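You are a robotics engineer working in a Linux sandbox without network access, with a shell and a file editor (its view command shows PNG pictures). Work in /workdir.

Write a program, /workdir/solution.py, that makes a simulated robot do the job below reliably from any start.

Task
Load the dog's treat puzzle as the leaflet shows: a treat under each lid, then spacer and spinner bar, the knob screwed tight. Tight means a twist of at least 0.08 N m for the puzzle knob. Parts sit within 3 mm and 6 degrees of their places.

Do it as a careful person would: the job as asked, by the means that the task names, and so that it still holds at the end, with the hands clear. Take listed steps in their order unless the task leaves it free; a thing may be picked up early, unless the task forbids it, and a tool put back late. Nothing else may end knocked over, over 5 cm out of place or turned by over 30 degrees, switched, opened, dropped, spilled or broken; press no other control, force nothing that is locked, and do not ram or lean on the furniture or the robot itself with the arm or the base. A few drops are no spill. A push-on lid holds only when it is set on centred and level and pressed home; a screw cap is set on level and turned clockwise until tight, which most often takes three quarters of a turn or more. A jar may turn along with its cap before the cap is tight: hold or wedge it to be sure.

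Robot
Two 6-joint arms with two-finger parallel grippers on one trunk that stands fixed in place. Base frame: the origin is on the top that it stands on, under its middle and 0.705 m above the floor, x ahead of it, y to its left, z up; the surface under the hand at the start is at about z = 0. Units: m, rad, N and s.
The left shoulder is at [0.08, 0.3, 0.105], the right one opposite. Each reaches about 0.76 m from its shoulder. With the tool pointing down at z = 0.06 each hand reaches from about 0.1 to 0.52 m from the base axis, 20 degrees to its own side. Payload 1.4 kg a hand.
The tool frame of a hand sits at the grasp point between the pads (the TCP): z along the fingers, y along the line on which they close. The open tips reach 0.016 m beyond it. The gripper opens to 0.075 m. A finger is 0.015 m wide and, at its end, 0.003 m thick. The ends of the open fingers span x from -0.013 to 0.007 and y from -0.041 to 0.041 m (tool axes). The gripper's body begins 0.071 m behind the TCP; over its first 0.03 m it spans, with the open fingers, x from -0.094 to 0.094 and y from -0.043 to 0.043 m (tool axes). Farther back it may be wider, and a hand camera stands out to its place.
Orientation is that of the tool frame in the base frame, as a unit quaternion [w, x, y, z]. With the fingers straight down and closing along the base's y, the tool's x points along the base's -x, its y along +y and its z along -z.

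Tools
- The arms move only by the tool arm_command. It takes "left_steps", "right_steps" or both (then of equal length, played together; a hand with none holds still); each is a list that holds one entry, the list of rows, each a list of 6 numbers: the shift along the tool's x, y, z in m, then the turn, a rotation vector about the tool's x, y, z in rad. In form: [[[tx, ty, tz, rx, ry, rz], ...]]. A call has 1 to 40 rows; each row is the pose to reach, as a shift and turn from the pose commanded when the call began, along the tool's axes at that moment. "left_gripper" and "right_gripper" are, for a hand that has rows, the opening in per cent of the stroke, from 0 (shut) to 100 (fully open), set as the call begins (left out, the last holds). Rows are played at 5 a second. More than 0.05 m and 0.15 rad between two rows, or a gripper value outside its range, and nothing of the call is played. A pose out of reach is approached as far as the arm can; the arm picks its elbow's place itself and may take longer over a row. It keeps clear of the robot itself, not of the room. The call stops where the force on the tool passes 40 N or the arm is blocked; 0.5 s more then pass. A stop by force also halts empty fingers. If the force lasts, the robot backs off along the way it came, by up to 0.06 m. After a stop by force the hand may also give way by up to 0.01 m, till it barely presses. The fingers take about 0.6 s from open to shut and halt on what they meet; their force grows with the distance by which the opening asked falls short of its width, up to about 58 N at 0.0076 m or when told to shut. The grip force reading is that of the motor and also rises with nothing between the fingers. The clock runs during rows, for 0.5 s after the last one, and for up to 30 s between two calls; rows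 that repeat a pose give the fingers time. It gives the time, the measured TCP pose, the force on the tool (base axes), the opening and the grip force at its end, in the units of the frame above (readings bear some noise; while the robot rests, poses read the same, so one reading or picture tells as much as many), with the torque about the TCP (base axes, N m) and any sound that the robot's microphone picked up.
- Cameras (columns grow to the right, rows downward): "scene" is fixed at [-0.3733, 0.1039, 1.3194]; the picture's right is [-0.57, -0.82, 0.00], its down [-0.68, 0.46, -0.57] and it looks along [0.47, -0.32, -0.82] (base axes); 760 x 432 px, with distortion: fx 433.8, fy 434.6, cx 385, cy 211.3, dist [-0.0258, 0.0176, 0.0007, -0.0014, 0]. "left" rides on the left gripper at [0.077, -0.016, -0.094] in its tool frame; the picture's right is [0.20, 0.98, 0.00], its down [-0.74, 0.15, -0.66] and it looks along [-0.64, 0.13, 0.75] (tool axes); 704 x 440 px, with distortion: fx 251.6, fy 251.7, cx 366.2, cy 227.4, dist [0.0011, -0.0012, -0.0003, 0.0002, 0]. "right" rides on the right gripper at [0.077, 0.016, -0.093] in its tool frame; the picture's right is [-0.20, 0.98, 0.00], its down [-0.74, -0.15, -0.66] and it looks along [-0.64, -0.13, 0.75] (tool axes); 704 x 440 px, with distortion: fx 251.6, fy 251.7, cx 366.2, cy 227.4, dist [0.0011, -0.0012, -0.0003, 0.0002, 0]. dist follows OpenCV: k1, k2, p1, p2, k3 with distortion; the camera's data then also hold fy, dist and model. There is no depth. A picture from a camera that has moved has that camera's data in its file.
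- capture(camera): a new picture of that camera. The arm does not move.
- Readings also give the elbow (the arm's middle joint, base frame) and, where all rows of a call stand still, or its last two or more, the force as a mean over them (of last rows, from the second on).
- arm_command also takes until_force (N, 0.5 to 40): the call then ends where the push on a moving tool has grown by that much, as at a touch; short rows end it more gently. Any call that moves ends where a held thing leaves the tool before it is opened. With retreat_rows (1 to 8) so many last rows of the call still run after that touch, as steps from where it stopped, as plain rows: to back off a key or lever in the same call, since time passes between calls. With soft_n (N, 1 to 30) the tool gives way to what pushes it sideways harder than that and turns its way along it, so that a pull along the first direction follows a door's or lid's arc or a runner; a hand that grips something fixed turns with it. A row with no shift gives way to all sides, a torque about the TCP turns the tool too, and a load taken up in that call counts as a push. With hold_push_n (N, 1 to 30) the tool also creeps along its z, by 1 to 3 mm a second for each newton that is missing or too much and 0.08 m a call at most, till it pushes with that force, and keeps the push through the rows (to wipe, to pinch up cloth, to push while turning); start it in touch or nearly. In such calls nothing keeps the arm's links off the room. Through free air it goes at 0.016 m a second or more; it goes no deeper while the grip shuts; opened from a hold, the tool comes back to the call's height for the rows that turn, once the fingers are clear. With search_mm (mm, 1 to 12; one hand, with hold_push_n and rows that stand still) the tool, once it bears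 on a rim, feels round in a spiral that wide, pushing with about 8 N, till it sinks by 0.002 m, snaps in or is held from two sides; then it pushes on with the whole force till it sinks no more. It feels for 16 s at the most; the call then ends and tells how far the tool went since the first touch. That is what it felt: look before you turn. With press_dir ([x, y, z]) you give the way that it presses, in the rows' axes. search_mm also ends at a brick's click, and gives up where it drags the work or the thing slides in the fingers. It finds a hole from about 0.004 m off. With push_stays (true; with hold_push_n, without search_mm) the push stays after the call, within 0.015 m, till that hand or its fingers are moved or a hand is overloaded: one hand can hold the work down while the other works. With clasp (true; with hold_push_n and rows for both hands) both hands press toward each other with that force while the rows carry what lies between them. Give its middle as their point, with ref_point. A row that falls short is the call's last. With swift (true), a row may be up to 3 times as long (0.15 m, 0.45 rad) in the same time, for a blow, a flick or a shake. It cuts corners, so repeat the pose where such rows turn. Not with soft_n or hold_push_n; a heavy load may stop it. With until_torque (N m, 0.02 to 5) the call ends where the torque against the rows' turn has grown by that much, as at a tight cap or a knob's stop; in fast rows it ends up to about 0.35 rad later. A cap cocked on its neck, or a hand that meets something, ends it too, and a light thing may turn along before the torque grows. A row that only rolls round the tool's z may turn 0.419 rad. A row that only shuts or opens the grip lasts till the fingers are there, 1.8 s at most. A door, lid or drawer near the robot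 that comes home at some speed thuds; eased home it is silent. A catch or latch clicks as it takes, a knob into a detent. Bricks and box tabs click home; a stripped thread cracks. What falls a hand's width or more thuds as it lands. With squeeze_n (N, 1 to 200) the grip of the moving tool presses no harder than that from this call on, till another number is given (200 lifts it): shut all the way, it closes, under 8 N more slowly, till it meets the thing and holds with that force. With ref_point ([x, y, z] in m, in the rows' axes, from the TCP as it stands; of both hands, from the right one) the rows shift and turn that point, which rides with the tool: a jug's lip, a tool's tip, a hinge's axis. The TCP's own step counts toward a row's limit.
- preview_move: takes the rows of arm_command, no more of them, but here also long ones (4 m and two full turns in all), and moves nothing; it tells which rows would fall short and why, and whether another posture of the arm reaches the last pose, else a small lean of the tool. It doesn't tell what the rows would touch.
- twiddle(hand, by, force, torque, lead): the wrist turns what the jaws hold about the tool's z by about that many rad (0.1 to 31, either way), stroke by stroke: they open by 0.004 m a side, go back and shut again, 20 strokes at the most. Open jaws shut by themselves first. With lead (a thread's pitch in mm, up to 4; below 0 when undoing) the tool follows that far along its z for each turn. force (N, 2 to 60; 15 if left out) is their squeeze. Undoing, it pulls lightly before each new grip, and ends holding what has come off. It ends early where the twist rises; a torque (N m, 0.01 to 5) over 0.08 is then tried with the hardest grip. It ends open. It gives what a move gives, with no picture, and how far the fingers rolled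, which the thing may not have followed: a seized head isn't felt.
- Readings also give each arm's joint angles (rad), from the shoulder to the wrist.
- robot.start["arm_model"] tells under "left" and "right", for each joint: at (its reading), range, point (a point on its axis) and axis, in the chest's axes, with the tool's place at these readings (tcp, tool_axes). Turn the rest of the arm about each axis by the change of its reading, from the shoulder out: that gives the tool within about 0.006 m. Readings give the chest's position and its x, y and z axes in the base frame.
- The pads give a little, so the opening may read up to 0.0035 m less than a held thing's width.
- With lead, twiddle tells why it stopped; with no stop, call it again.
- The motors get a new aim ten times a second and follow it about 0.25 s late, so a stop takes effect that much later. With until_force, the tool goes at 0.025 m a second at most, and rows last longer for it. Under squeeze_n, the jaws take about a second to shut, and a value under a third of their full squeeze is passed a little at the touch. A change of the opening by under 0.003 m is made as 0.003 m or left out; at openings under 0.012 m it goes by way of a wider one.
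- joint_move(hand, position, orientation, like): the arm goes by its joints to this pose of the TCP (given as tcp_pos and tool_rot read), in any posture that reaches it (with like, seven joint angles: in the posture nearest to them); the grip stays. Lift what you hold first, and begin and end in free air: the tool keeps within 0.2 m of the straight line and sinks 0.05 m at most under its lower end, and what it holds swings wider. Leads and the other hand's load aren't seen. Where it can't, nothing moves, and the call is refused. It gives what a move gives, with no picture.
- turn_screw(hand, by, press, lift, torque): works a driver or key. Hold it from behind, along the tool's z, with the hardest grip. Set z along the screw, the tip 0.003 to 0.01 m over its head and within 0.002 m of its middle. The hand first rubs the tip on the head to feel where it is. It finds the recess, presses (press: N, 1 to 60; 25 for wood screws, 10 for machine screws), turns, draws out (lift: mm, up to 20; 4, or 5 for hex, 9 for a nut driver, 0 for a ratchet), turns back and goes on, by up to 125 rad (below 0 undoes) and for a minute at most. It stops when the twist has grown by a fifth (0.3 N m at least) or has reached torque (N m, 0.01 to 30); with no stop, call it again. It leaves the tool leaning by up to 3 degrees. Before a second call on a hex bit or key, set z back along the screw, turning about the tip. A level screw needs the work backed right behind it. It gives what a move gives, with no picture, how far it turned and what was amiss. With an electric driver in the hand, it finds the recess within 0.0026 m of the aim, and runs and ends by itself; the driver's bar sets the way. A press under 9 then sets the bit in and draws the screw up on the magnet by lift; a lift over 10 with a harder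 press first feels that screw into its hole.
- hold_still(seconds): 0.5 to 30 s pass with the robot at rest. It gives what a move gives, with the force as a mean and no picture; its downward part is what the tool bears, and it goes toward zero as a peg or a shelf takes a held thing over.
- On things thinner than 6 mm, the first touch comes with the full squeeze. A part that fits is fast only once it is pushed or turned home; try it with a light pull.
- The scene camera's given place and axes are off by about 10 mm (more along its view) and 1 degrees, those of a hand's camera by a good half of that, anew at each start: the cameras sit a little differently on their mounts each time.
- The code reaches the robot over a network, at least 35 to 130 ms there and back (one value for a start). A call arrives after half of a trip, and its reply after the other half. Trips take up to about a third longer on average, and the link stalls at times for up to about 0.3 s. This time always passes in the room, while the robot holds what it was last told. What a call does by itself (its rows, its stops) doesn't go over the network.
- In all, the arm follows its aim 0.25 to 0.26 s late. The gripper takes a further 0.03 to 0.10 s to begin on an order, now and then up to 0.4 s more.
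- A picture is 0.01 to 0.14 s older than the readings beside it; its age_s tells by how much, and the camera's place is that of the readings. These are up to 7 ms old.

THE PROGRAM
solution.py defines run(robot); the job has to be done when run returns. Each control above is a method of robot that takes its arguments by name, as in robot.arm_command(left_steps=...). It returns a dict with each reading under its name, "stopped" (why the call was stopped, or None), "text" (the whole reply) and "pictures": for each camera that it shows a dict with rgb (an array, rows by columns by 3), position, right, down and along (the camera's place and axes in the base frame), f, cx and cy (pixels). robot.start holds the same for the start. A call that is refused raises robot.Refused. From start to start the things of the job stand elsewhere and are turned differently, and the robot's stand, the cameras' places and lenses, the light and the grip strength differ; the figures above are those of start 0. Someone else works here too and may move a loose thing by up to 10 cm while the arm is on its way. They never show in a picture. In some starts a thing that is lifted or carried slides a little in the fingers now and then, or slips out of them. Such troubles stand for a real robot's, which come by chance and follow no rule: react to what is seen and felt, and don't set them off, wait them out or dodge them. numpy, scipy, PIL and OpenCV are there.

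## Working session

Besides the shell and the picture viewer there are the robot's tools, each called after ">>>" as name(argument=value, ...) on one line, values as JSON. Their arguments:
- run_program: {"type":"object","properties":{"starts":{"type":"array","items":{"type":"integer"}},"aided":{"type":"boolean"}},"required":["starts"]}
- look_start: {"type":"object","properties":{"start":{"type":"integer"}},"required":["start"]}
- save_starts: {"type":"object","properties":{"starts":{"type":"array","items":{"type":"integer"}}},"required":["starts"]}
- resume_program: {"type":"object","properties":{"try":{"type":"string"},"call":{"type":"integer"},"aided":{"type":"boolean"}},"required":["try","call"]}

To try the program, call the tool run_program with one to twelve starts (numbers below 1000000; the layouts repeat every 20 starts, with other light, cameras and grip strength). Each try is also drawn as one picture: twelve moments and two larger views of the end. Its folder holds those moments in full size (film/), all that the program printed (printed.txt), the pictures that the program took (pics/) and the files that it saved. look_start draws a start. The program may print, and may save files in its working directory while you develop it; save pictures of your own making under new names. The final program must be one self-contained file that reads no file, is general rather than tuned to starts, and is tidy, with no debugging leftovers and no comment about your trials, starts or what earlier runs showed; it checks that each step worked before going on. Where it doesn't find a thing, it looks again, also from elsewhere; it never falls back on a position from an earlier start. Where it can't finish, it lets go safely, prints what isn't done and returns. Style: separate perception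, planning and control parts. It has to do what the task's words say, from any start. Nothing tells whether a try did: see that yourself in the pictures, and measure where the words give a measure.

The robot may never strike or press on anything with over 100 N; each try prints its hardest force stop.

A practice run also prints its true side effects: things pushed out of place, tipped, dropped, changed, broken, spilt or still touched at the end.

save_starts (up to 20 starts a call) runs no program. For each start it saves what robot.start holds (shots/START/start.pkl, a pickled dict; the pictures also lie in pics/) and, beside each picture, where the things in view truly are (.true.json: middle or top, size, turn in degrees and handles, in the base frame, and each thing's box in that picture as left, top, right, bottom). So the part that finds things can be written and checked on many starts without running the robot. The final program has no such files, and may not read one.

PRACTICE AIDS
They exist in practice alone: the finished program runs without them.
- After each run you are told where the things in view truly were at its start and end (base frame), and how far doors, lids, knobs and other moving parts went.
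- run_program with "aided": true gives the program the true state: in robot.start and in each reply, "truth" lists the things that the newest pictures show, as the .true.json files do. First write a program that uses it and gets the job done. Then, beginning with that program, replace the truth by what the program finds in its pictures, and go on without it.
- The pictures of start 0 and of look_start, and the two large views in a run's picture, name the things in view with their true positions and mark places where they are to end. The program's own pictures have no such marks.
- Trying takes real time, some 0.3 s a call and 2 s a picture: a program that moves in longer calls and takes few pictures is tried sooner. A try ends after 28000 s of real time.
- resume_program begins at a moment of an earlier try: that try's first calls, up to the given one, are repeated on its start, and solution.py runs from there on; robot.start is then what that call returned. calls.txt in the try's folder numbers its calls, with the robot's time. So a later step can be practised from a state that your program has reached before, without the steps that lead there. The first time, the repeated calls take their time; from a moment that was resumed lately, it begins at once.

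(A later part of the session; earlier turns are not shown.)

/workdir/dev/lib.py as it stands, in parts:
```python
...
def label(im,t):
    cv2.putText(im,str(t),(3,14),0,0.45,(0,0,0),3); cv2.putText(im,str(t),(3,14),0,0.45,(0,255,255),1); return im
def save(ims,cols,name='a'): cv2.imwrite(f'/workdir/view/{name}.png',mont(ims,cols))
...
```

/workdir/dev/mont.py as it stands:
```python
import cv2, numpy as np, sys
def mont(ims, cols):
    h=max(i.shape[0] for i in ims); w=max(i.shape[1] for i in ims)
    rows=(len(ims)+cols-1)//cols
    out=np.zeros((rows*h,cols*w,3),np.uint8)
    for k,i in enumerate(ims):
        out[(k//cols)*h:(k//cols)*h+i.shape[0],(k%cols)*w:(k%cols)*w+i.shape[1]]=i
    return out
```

View /workdir/view/d.png

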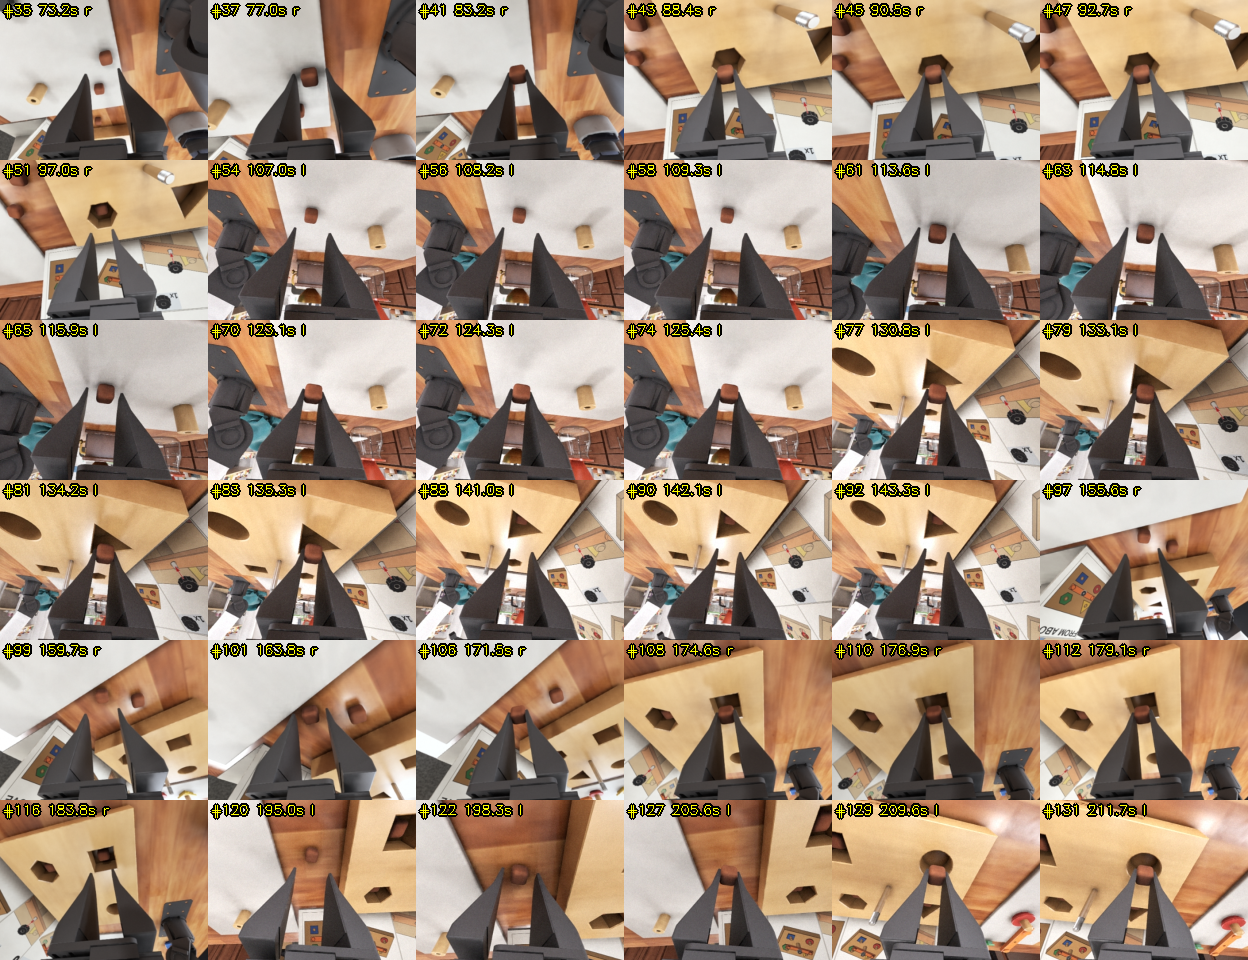

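View /workdir/view/b.png

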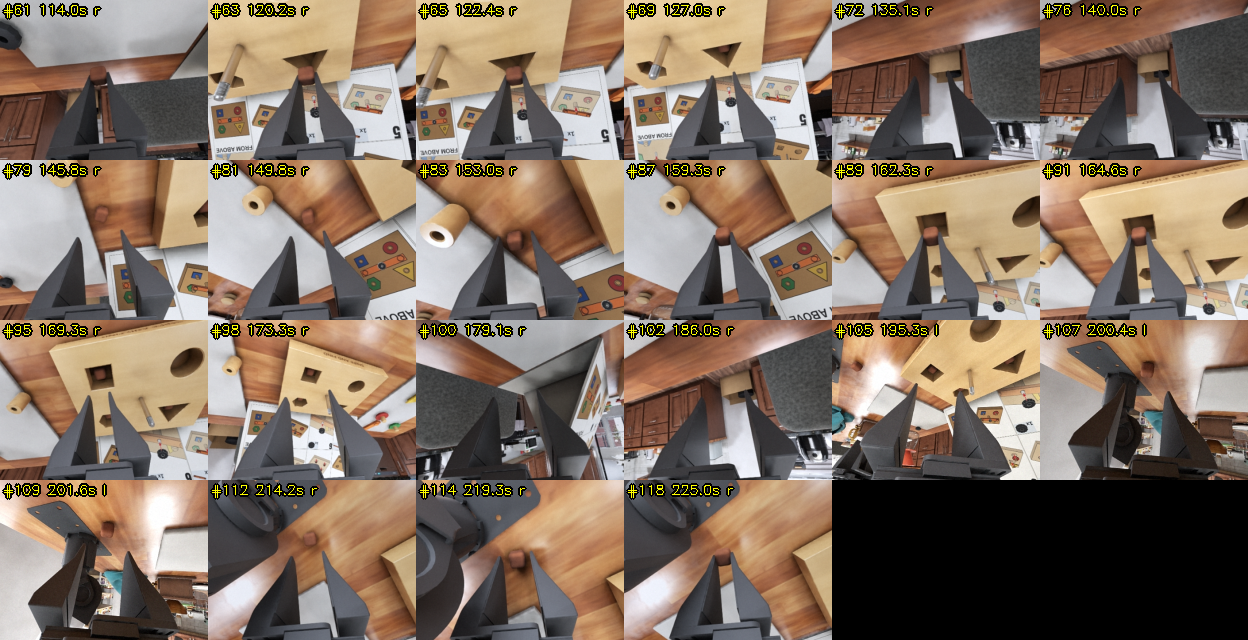

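View /workdir/view/c.png

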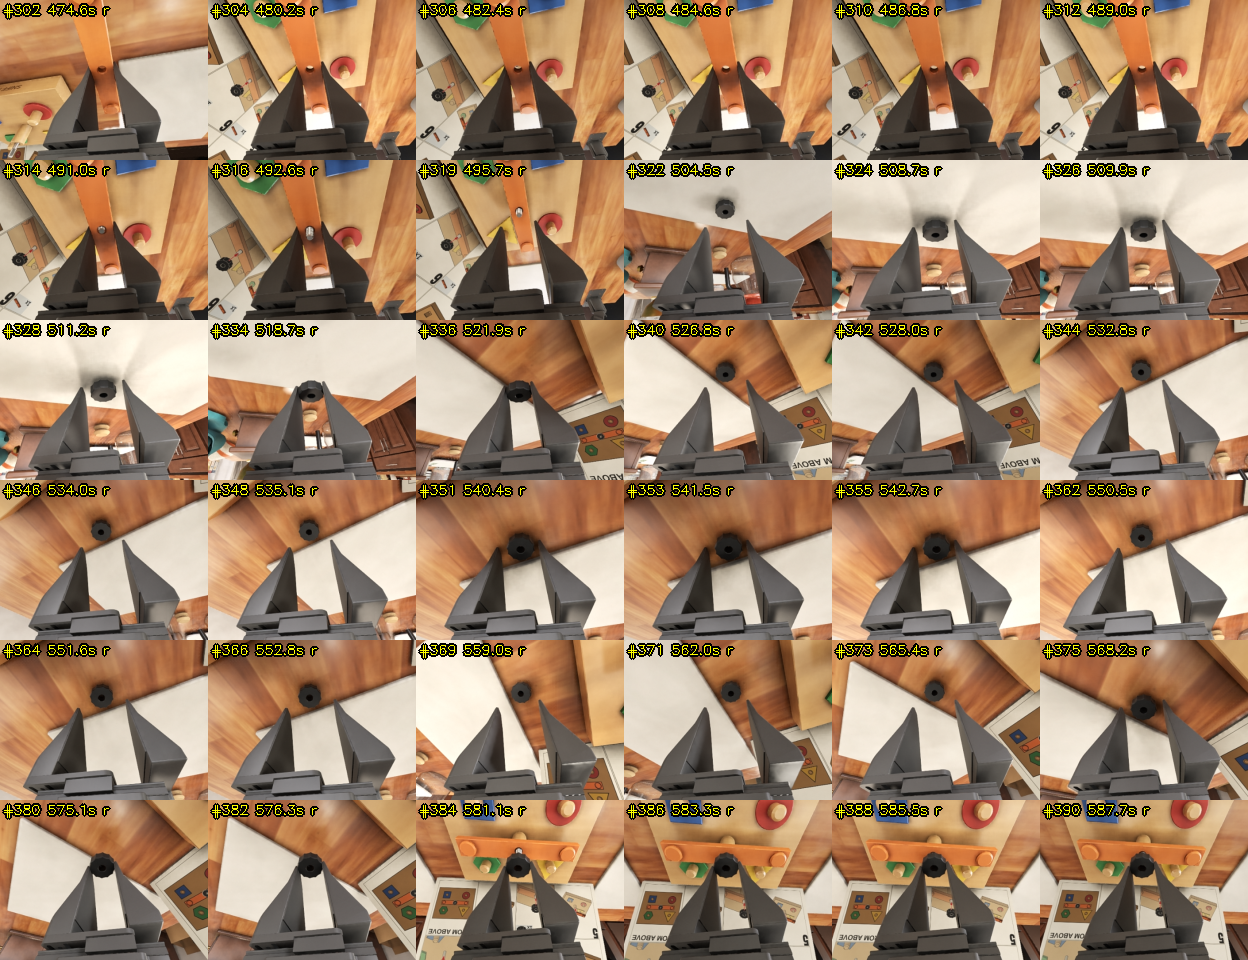

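```bash
cd /workdir/dev; cat > tmp_seq.py <<'E'
from lib import *
def sheet(run,s,t0,t1,name,step):
    d=f'/workdir/runs/{run:03d}_start{s}/'
    caps=[l.split() for l in open(d+'calls.txt') if 'capture' in l]
    fs=sorted([f for f in glob.glob(d+'pics/*.png') if '/000_' not in f],key=lambda f:int(f.split('/')[-1].split('_')[0]))
    ims=[label(cv2.resize(cv2.imread(f)[40:400,130:600],(170,130),interpolation=cv2.INTER_AREA),'#%s %s'%(c[0],f.split('_')[-1][0])) for c,f in zip(caps,fs) if t0<=float(c[1])<=t1]
    ims=ims[::step]; print(len(ims)); save(ims[:64],8,name)
sheet(22,173,215,640,'b',2); sheet(22,169,75,475,'c',2)
ims=[]
for s in (160,172,179):
    fs=sorted(glob.glob(f'/workdir/runs/022_start{s}/film/*')); print(fs[-3:])
E
python tmp_seq.py
```

```text
59
51
['/workdir/runs/022_start160/film/09_552s.png', '/workdir/runs/022_start160/film/10_767s.png', '/workdir/runs/022_start160/film/11_824s.png']
['/workdir/runs/022_start172/film/09_570s.png', '/workdir/runs/022_start172/film/10_759s.png', '/workdir/runs/022_start172/film/11_824s.png']
['/workdir/runs/022_start179/film/09_548s.png', '/workdir/runs/022_start179/film/10_751s.png', '/workdir/runs/022_start179/film/11_820s.png']
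```

View /workdir/view/b.png

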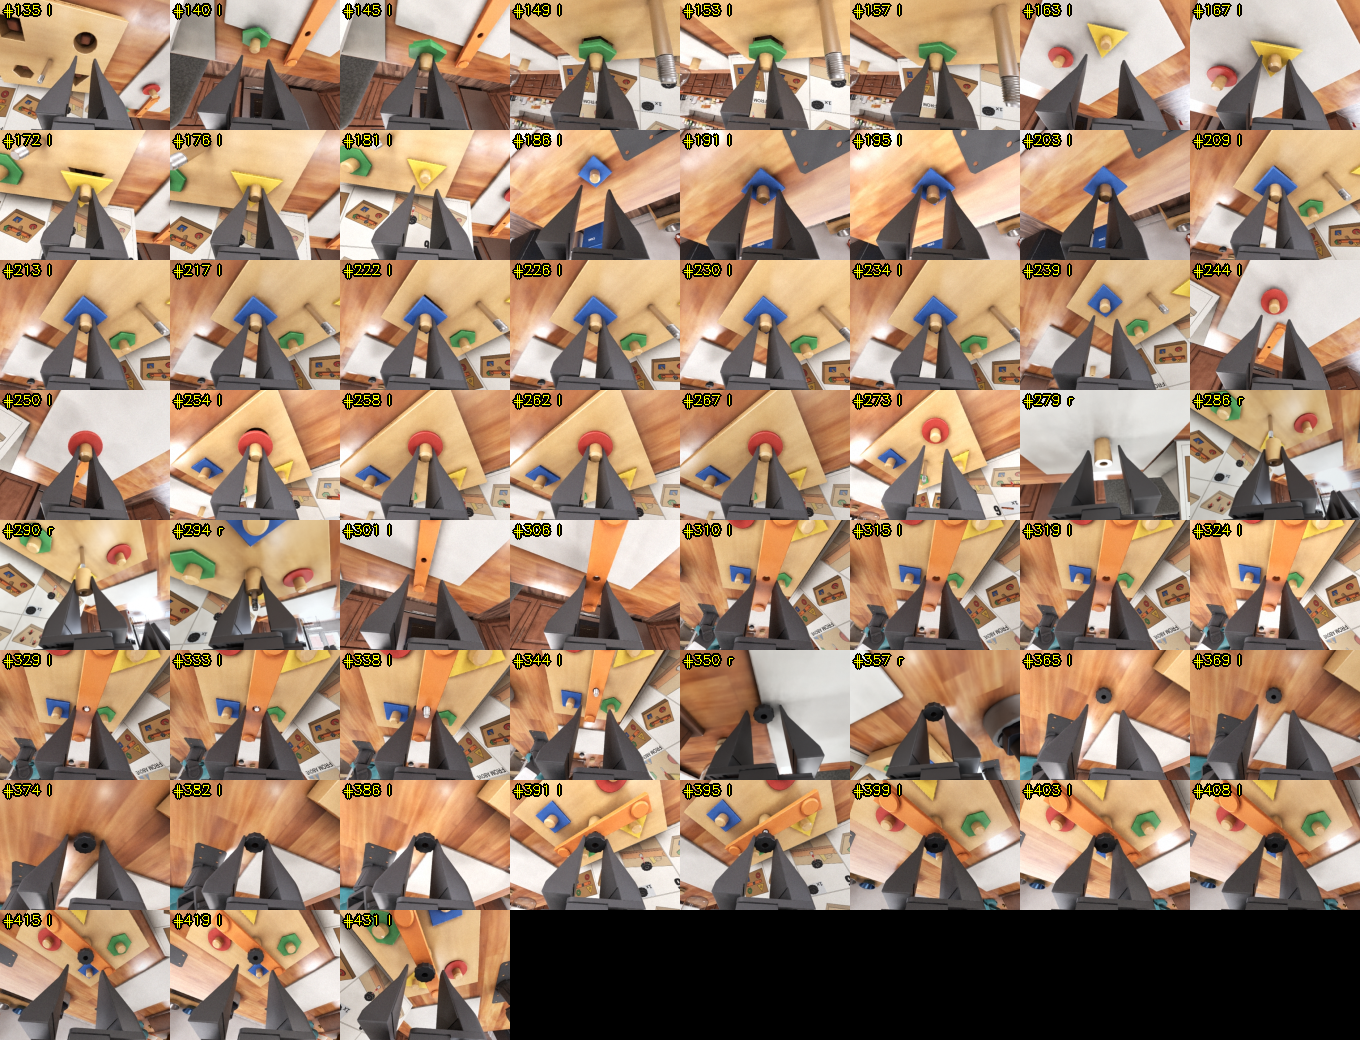

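View /workdir/view/c.png

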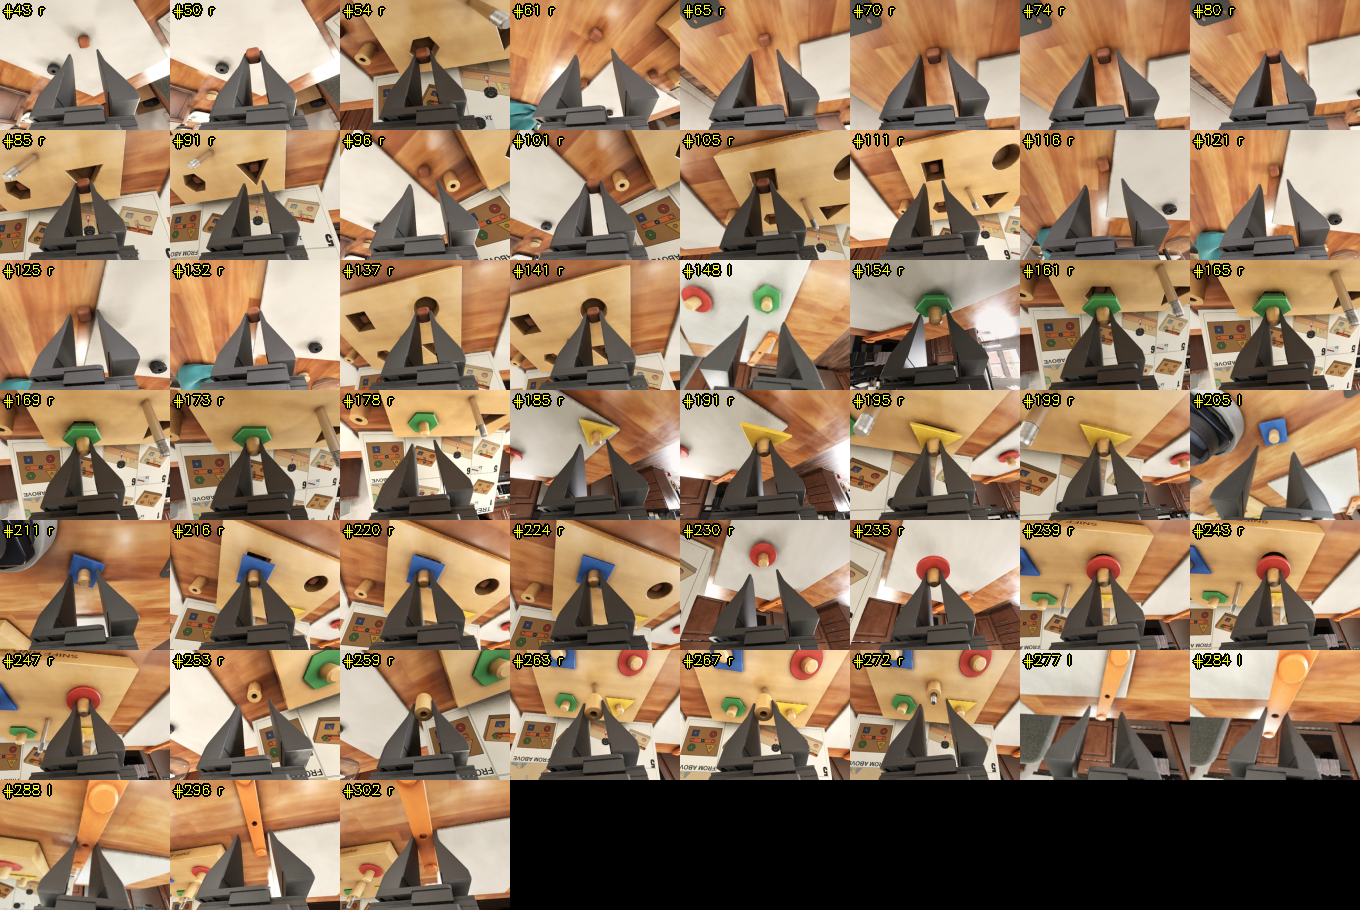

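```bash
cd /workdir/dev; cat > tmp_seq.py <<'E'
from lib import *
ims=[]
for s in (160,172,179):
    f=cv2.imread(f'/workdir/runs/022_start{s}/film.png'); print(f.shape)
    h=f.shape[0]; part=f[int(h*0.55):]
    ims.append(cv2.resize(part,(1300,int(part.shape[0]*1300/part.shape[1])),interpolation=cv2.INTER_AREA))
cv2.imwrite('/workdir/view/d.png',np.vstack(ims))
E
python tmp_seq.py; rm tmp_seq.py; cmp /workdir/solution.py /workdir/runs/022_start160/solution.py && echo same; grep -nE "open\(|pickle|imread|imwrite|truth" /workdir/solution.py
```

```text
(1000, 1280, 3)
(1000, 1280, 3)
(1000, 1280, 3)
same
```

View /workdir/view/d.png

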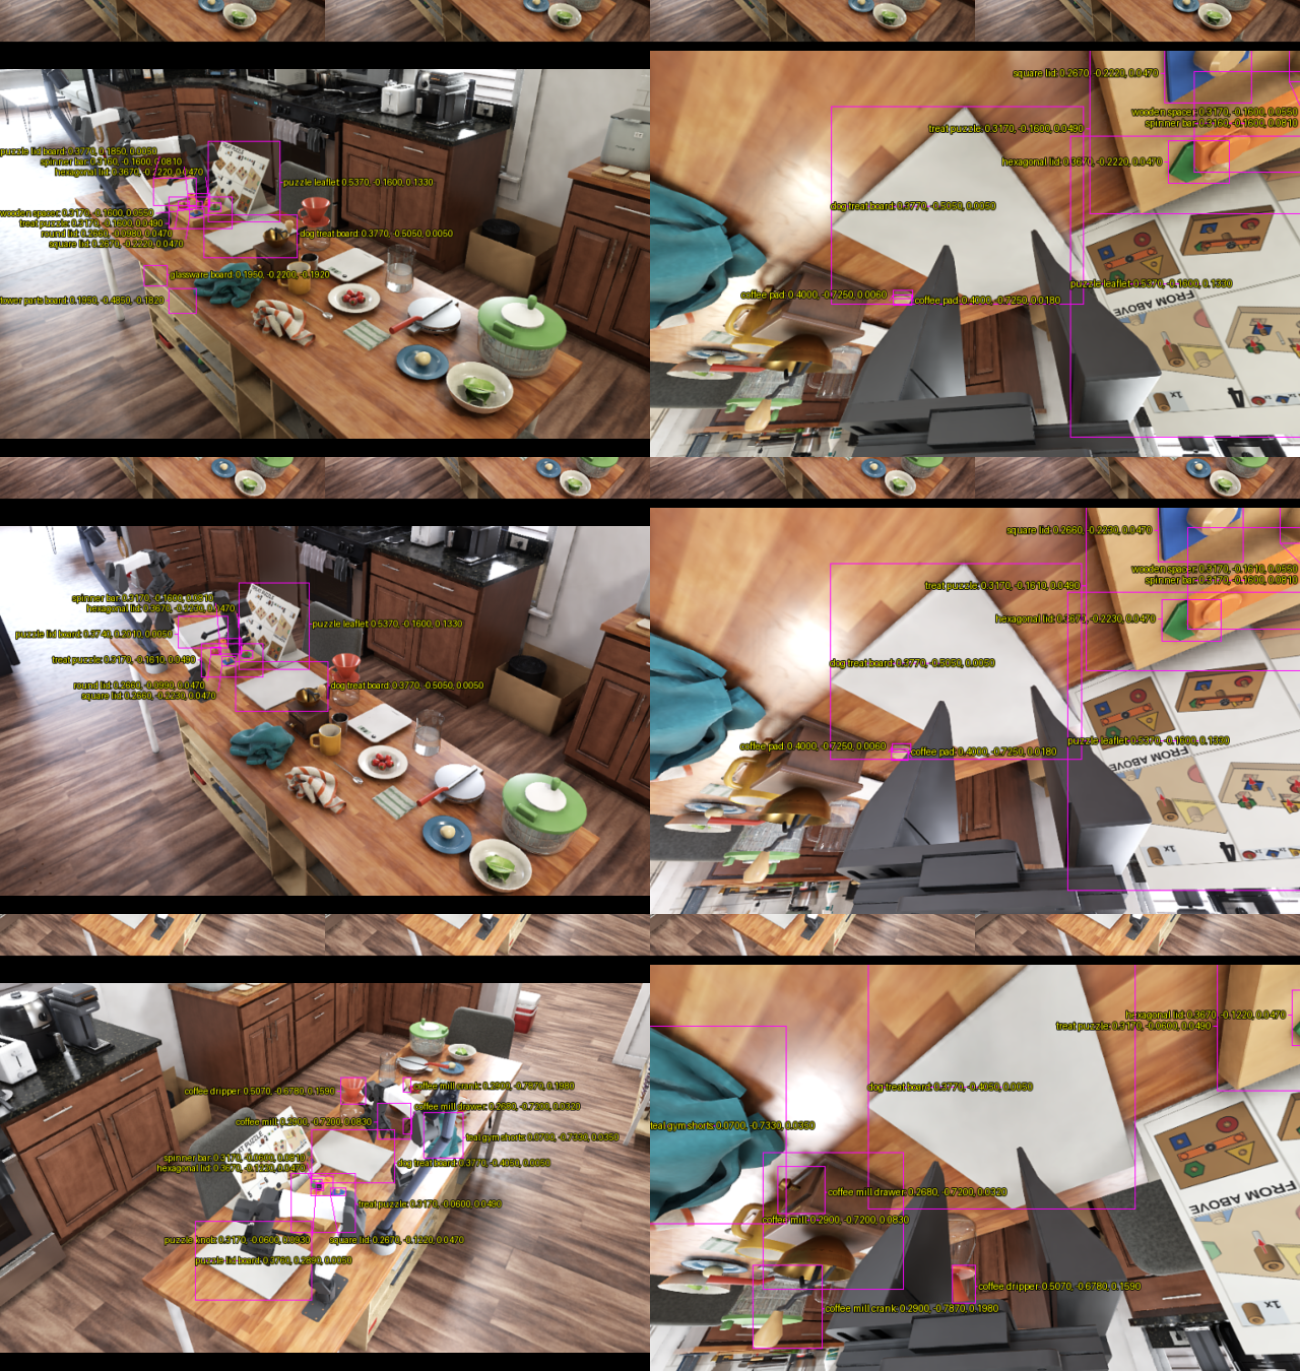

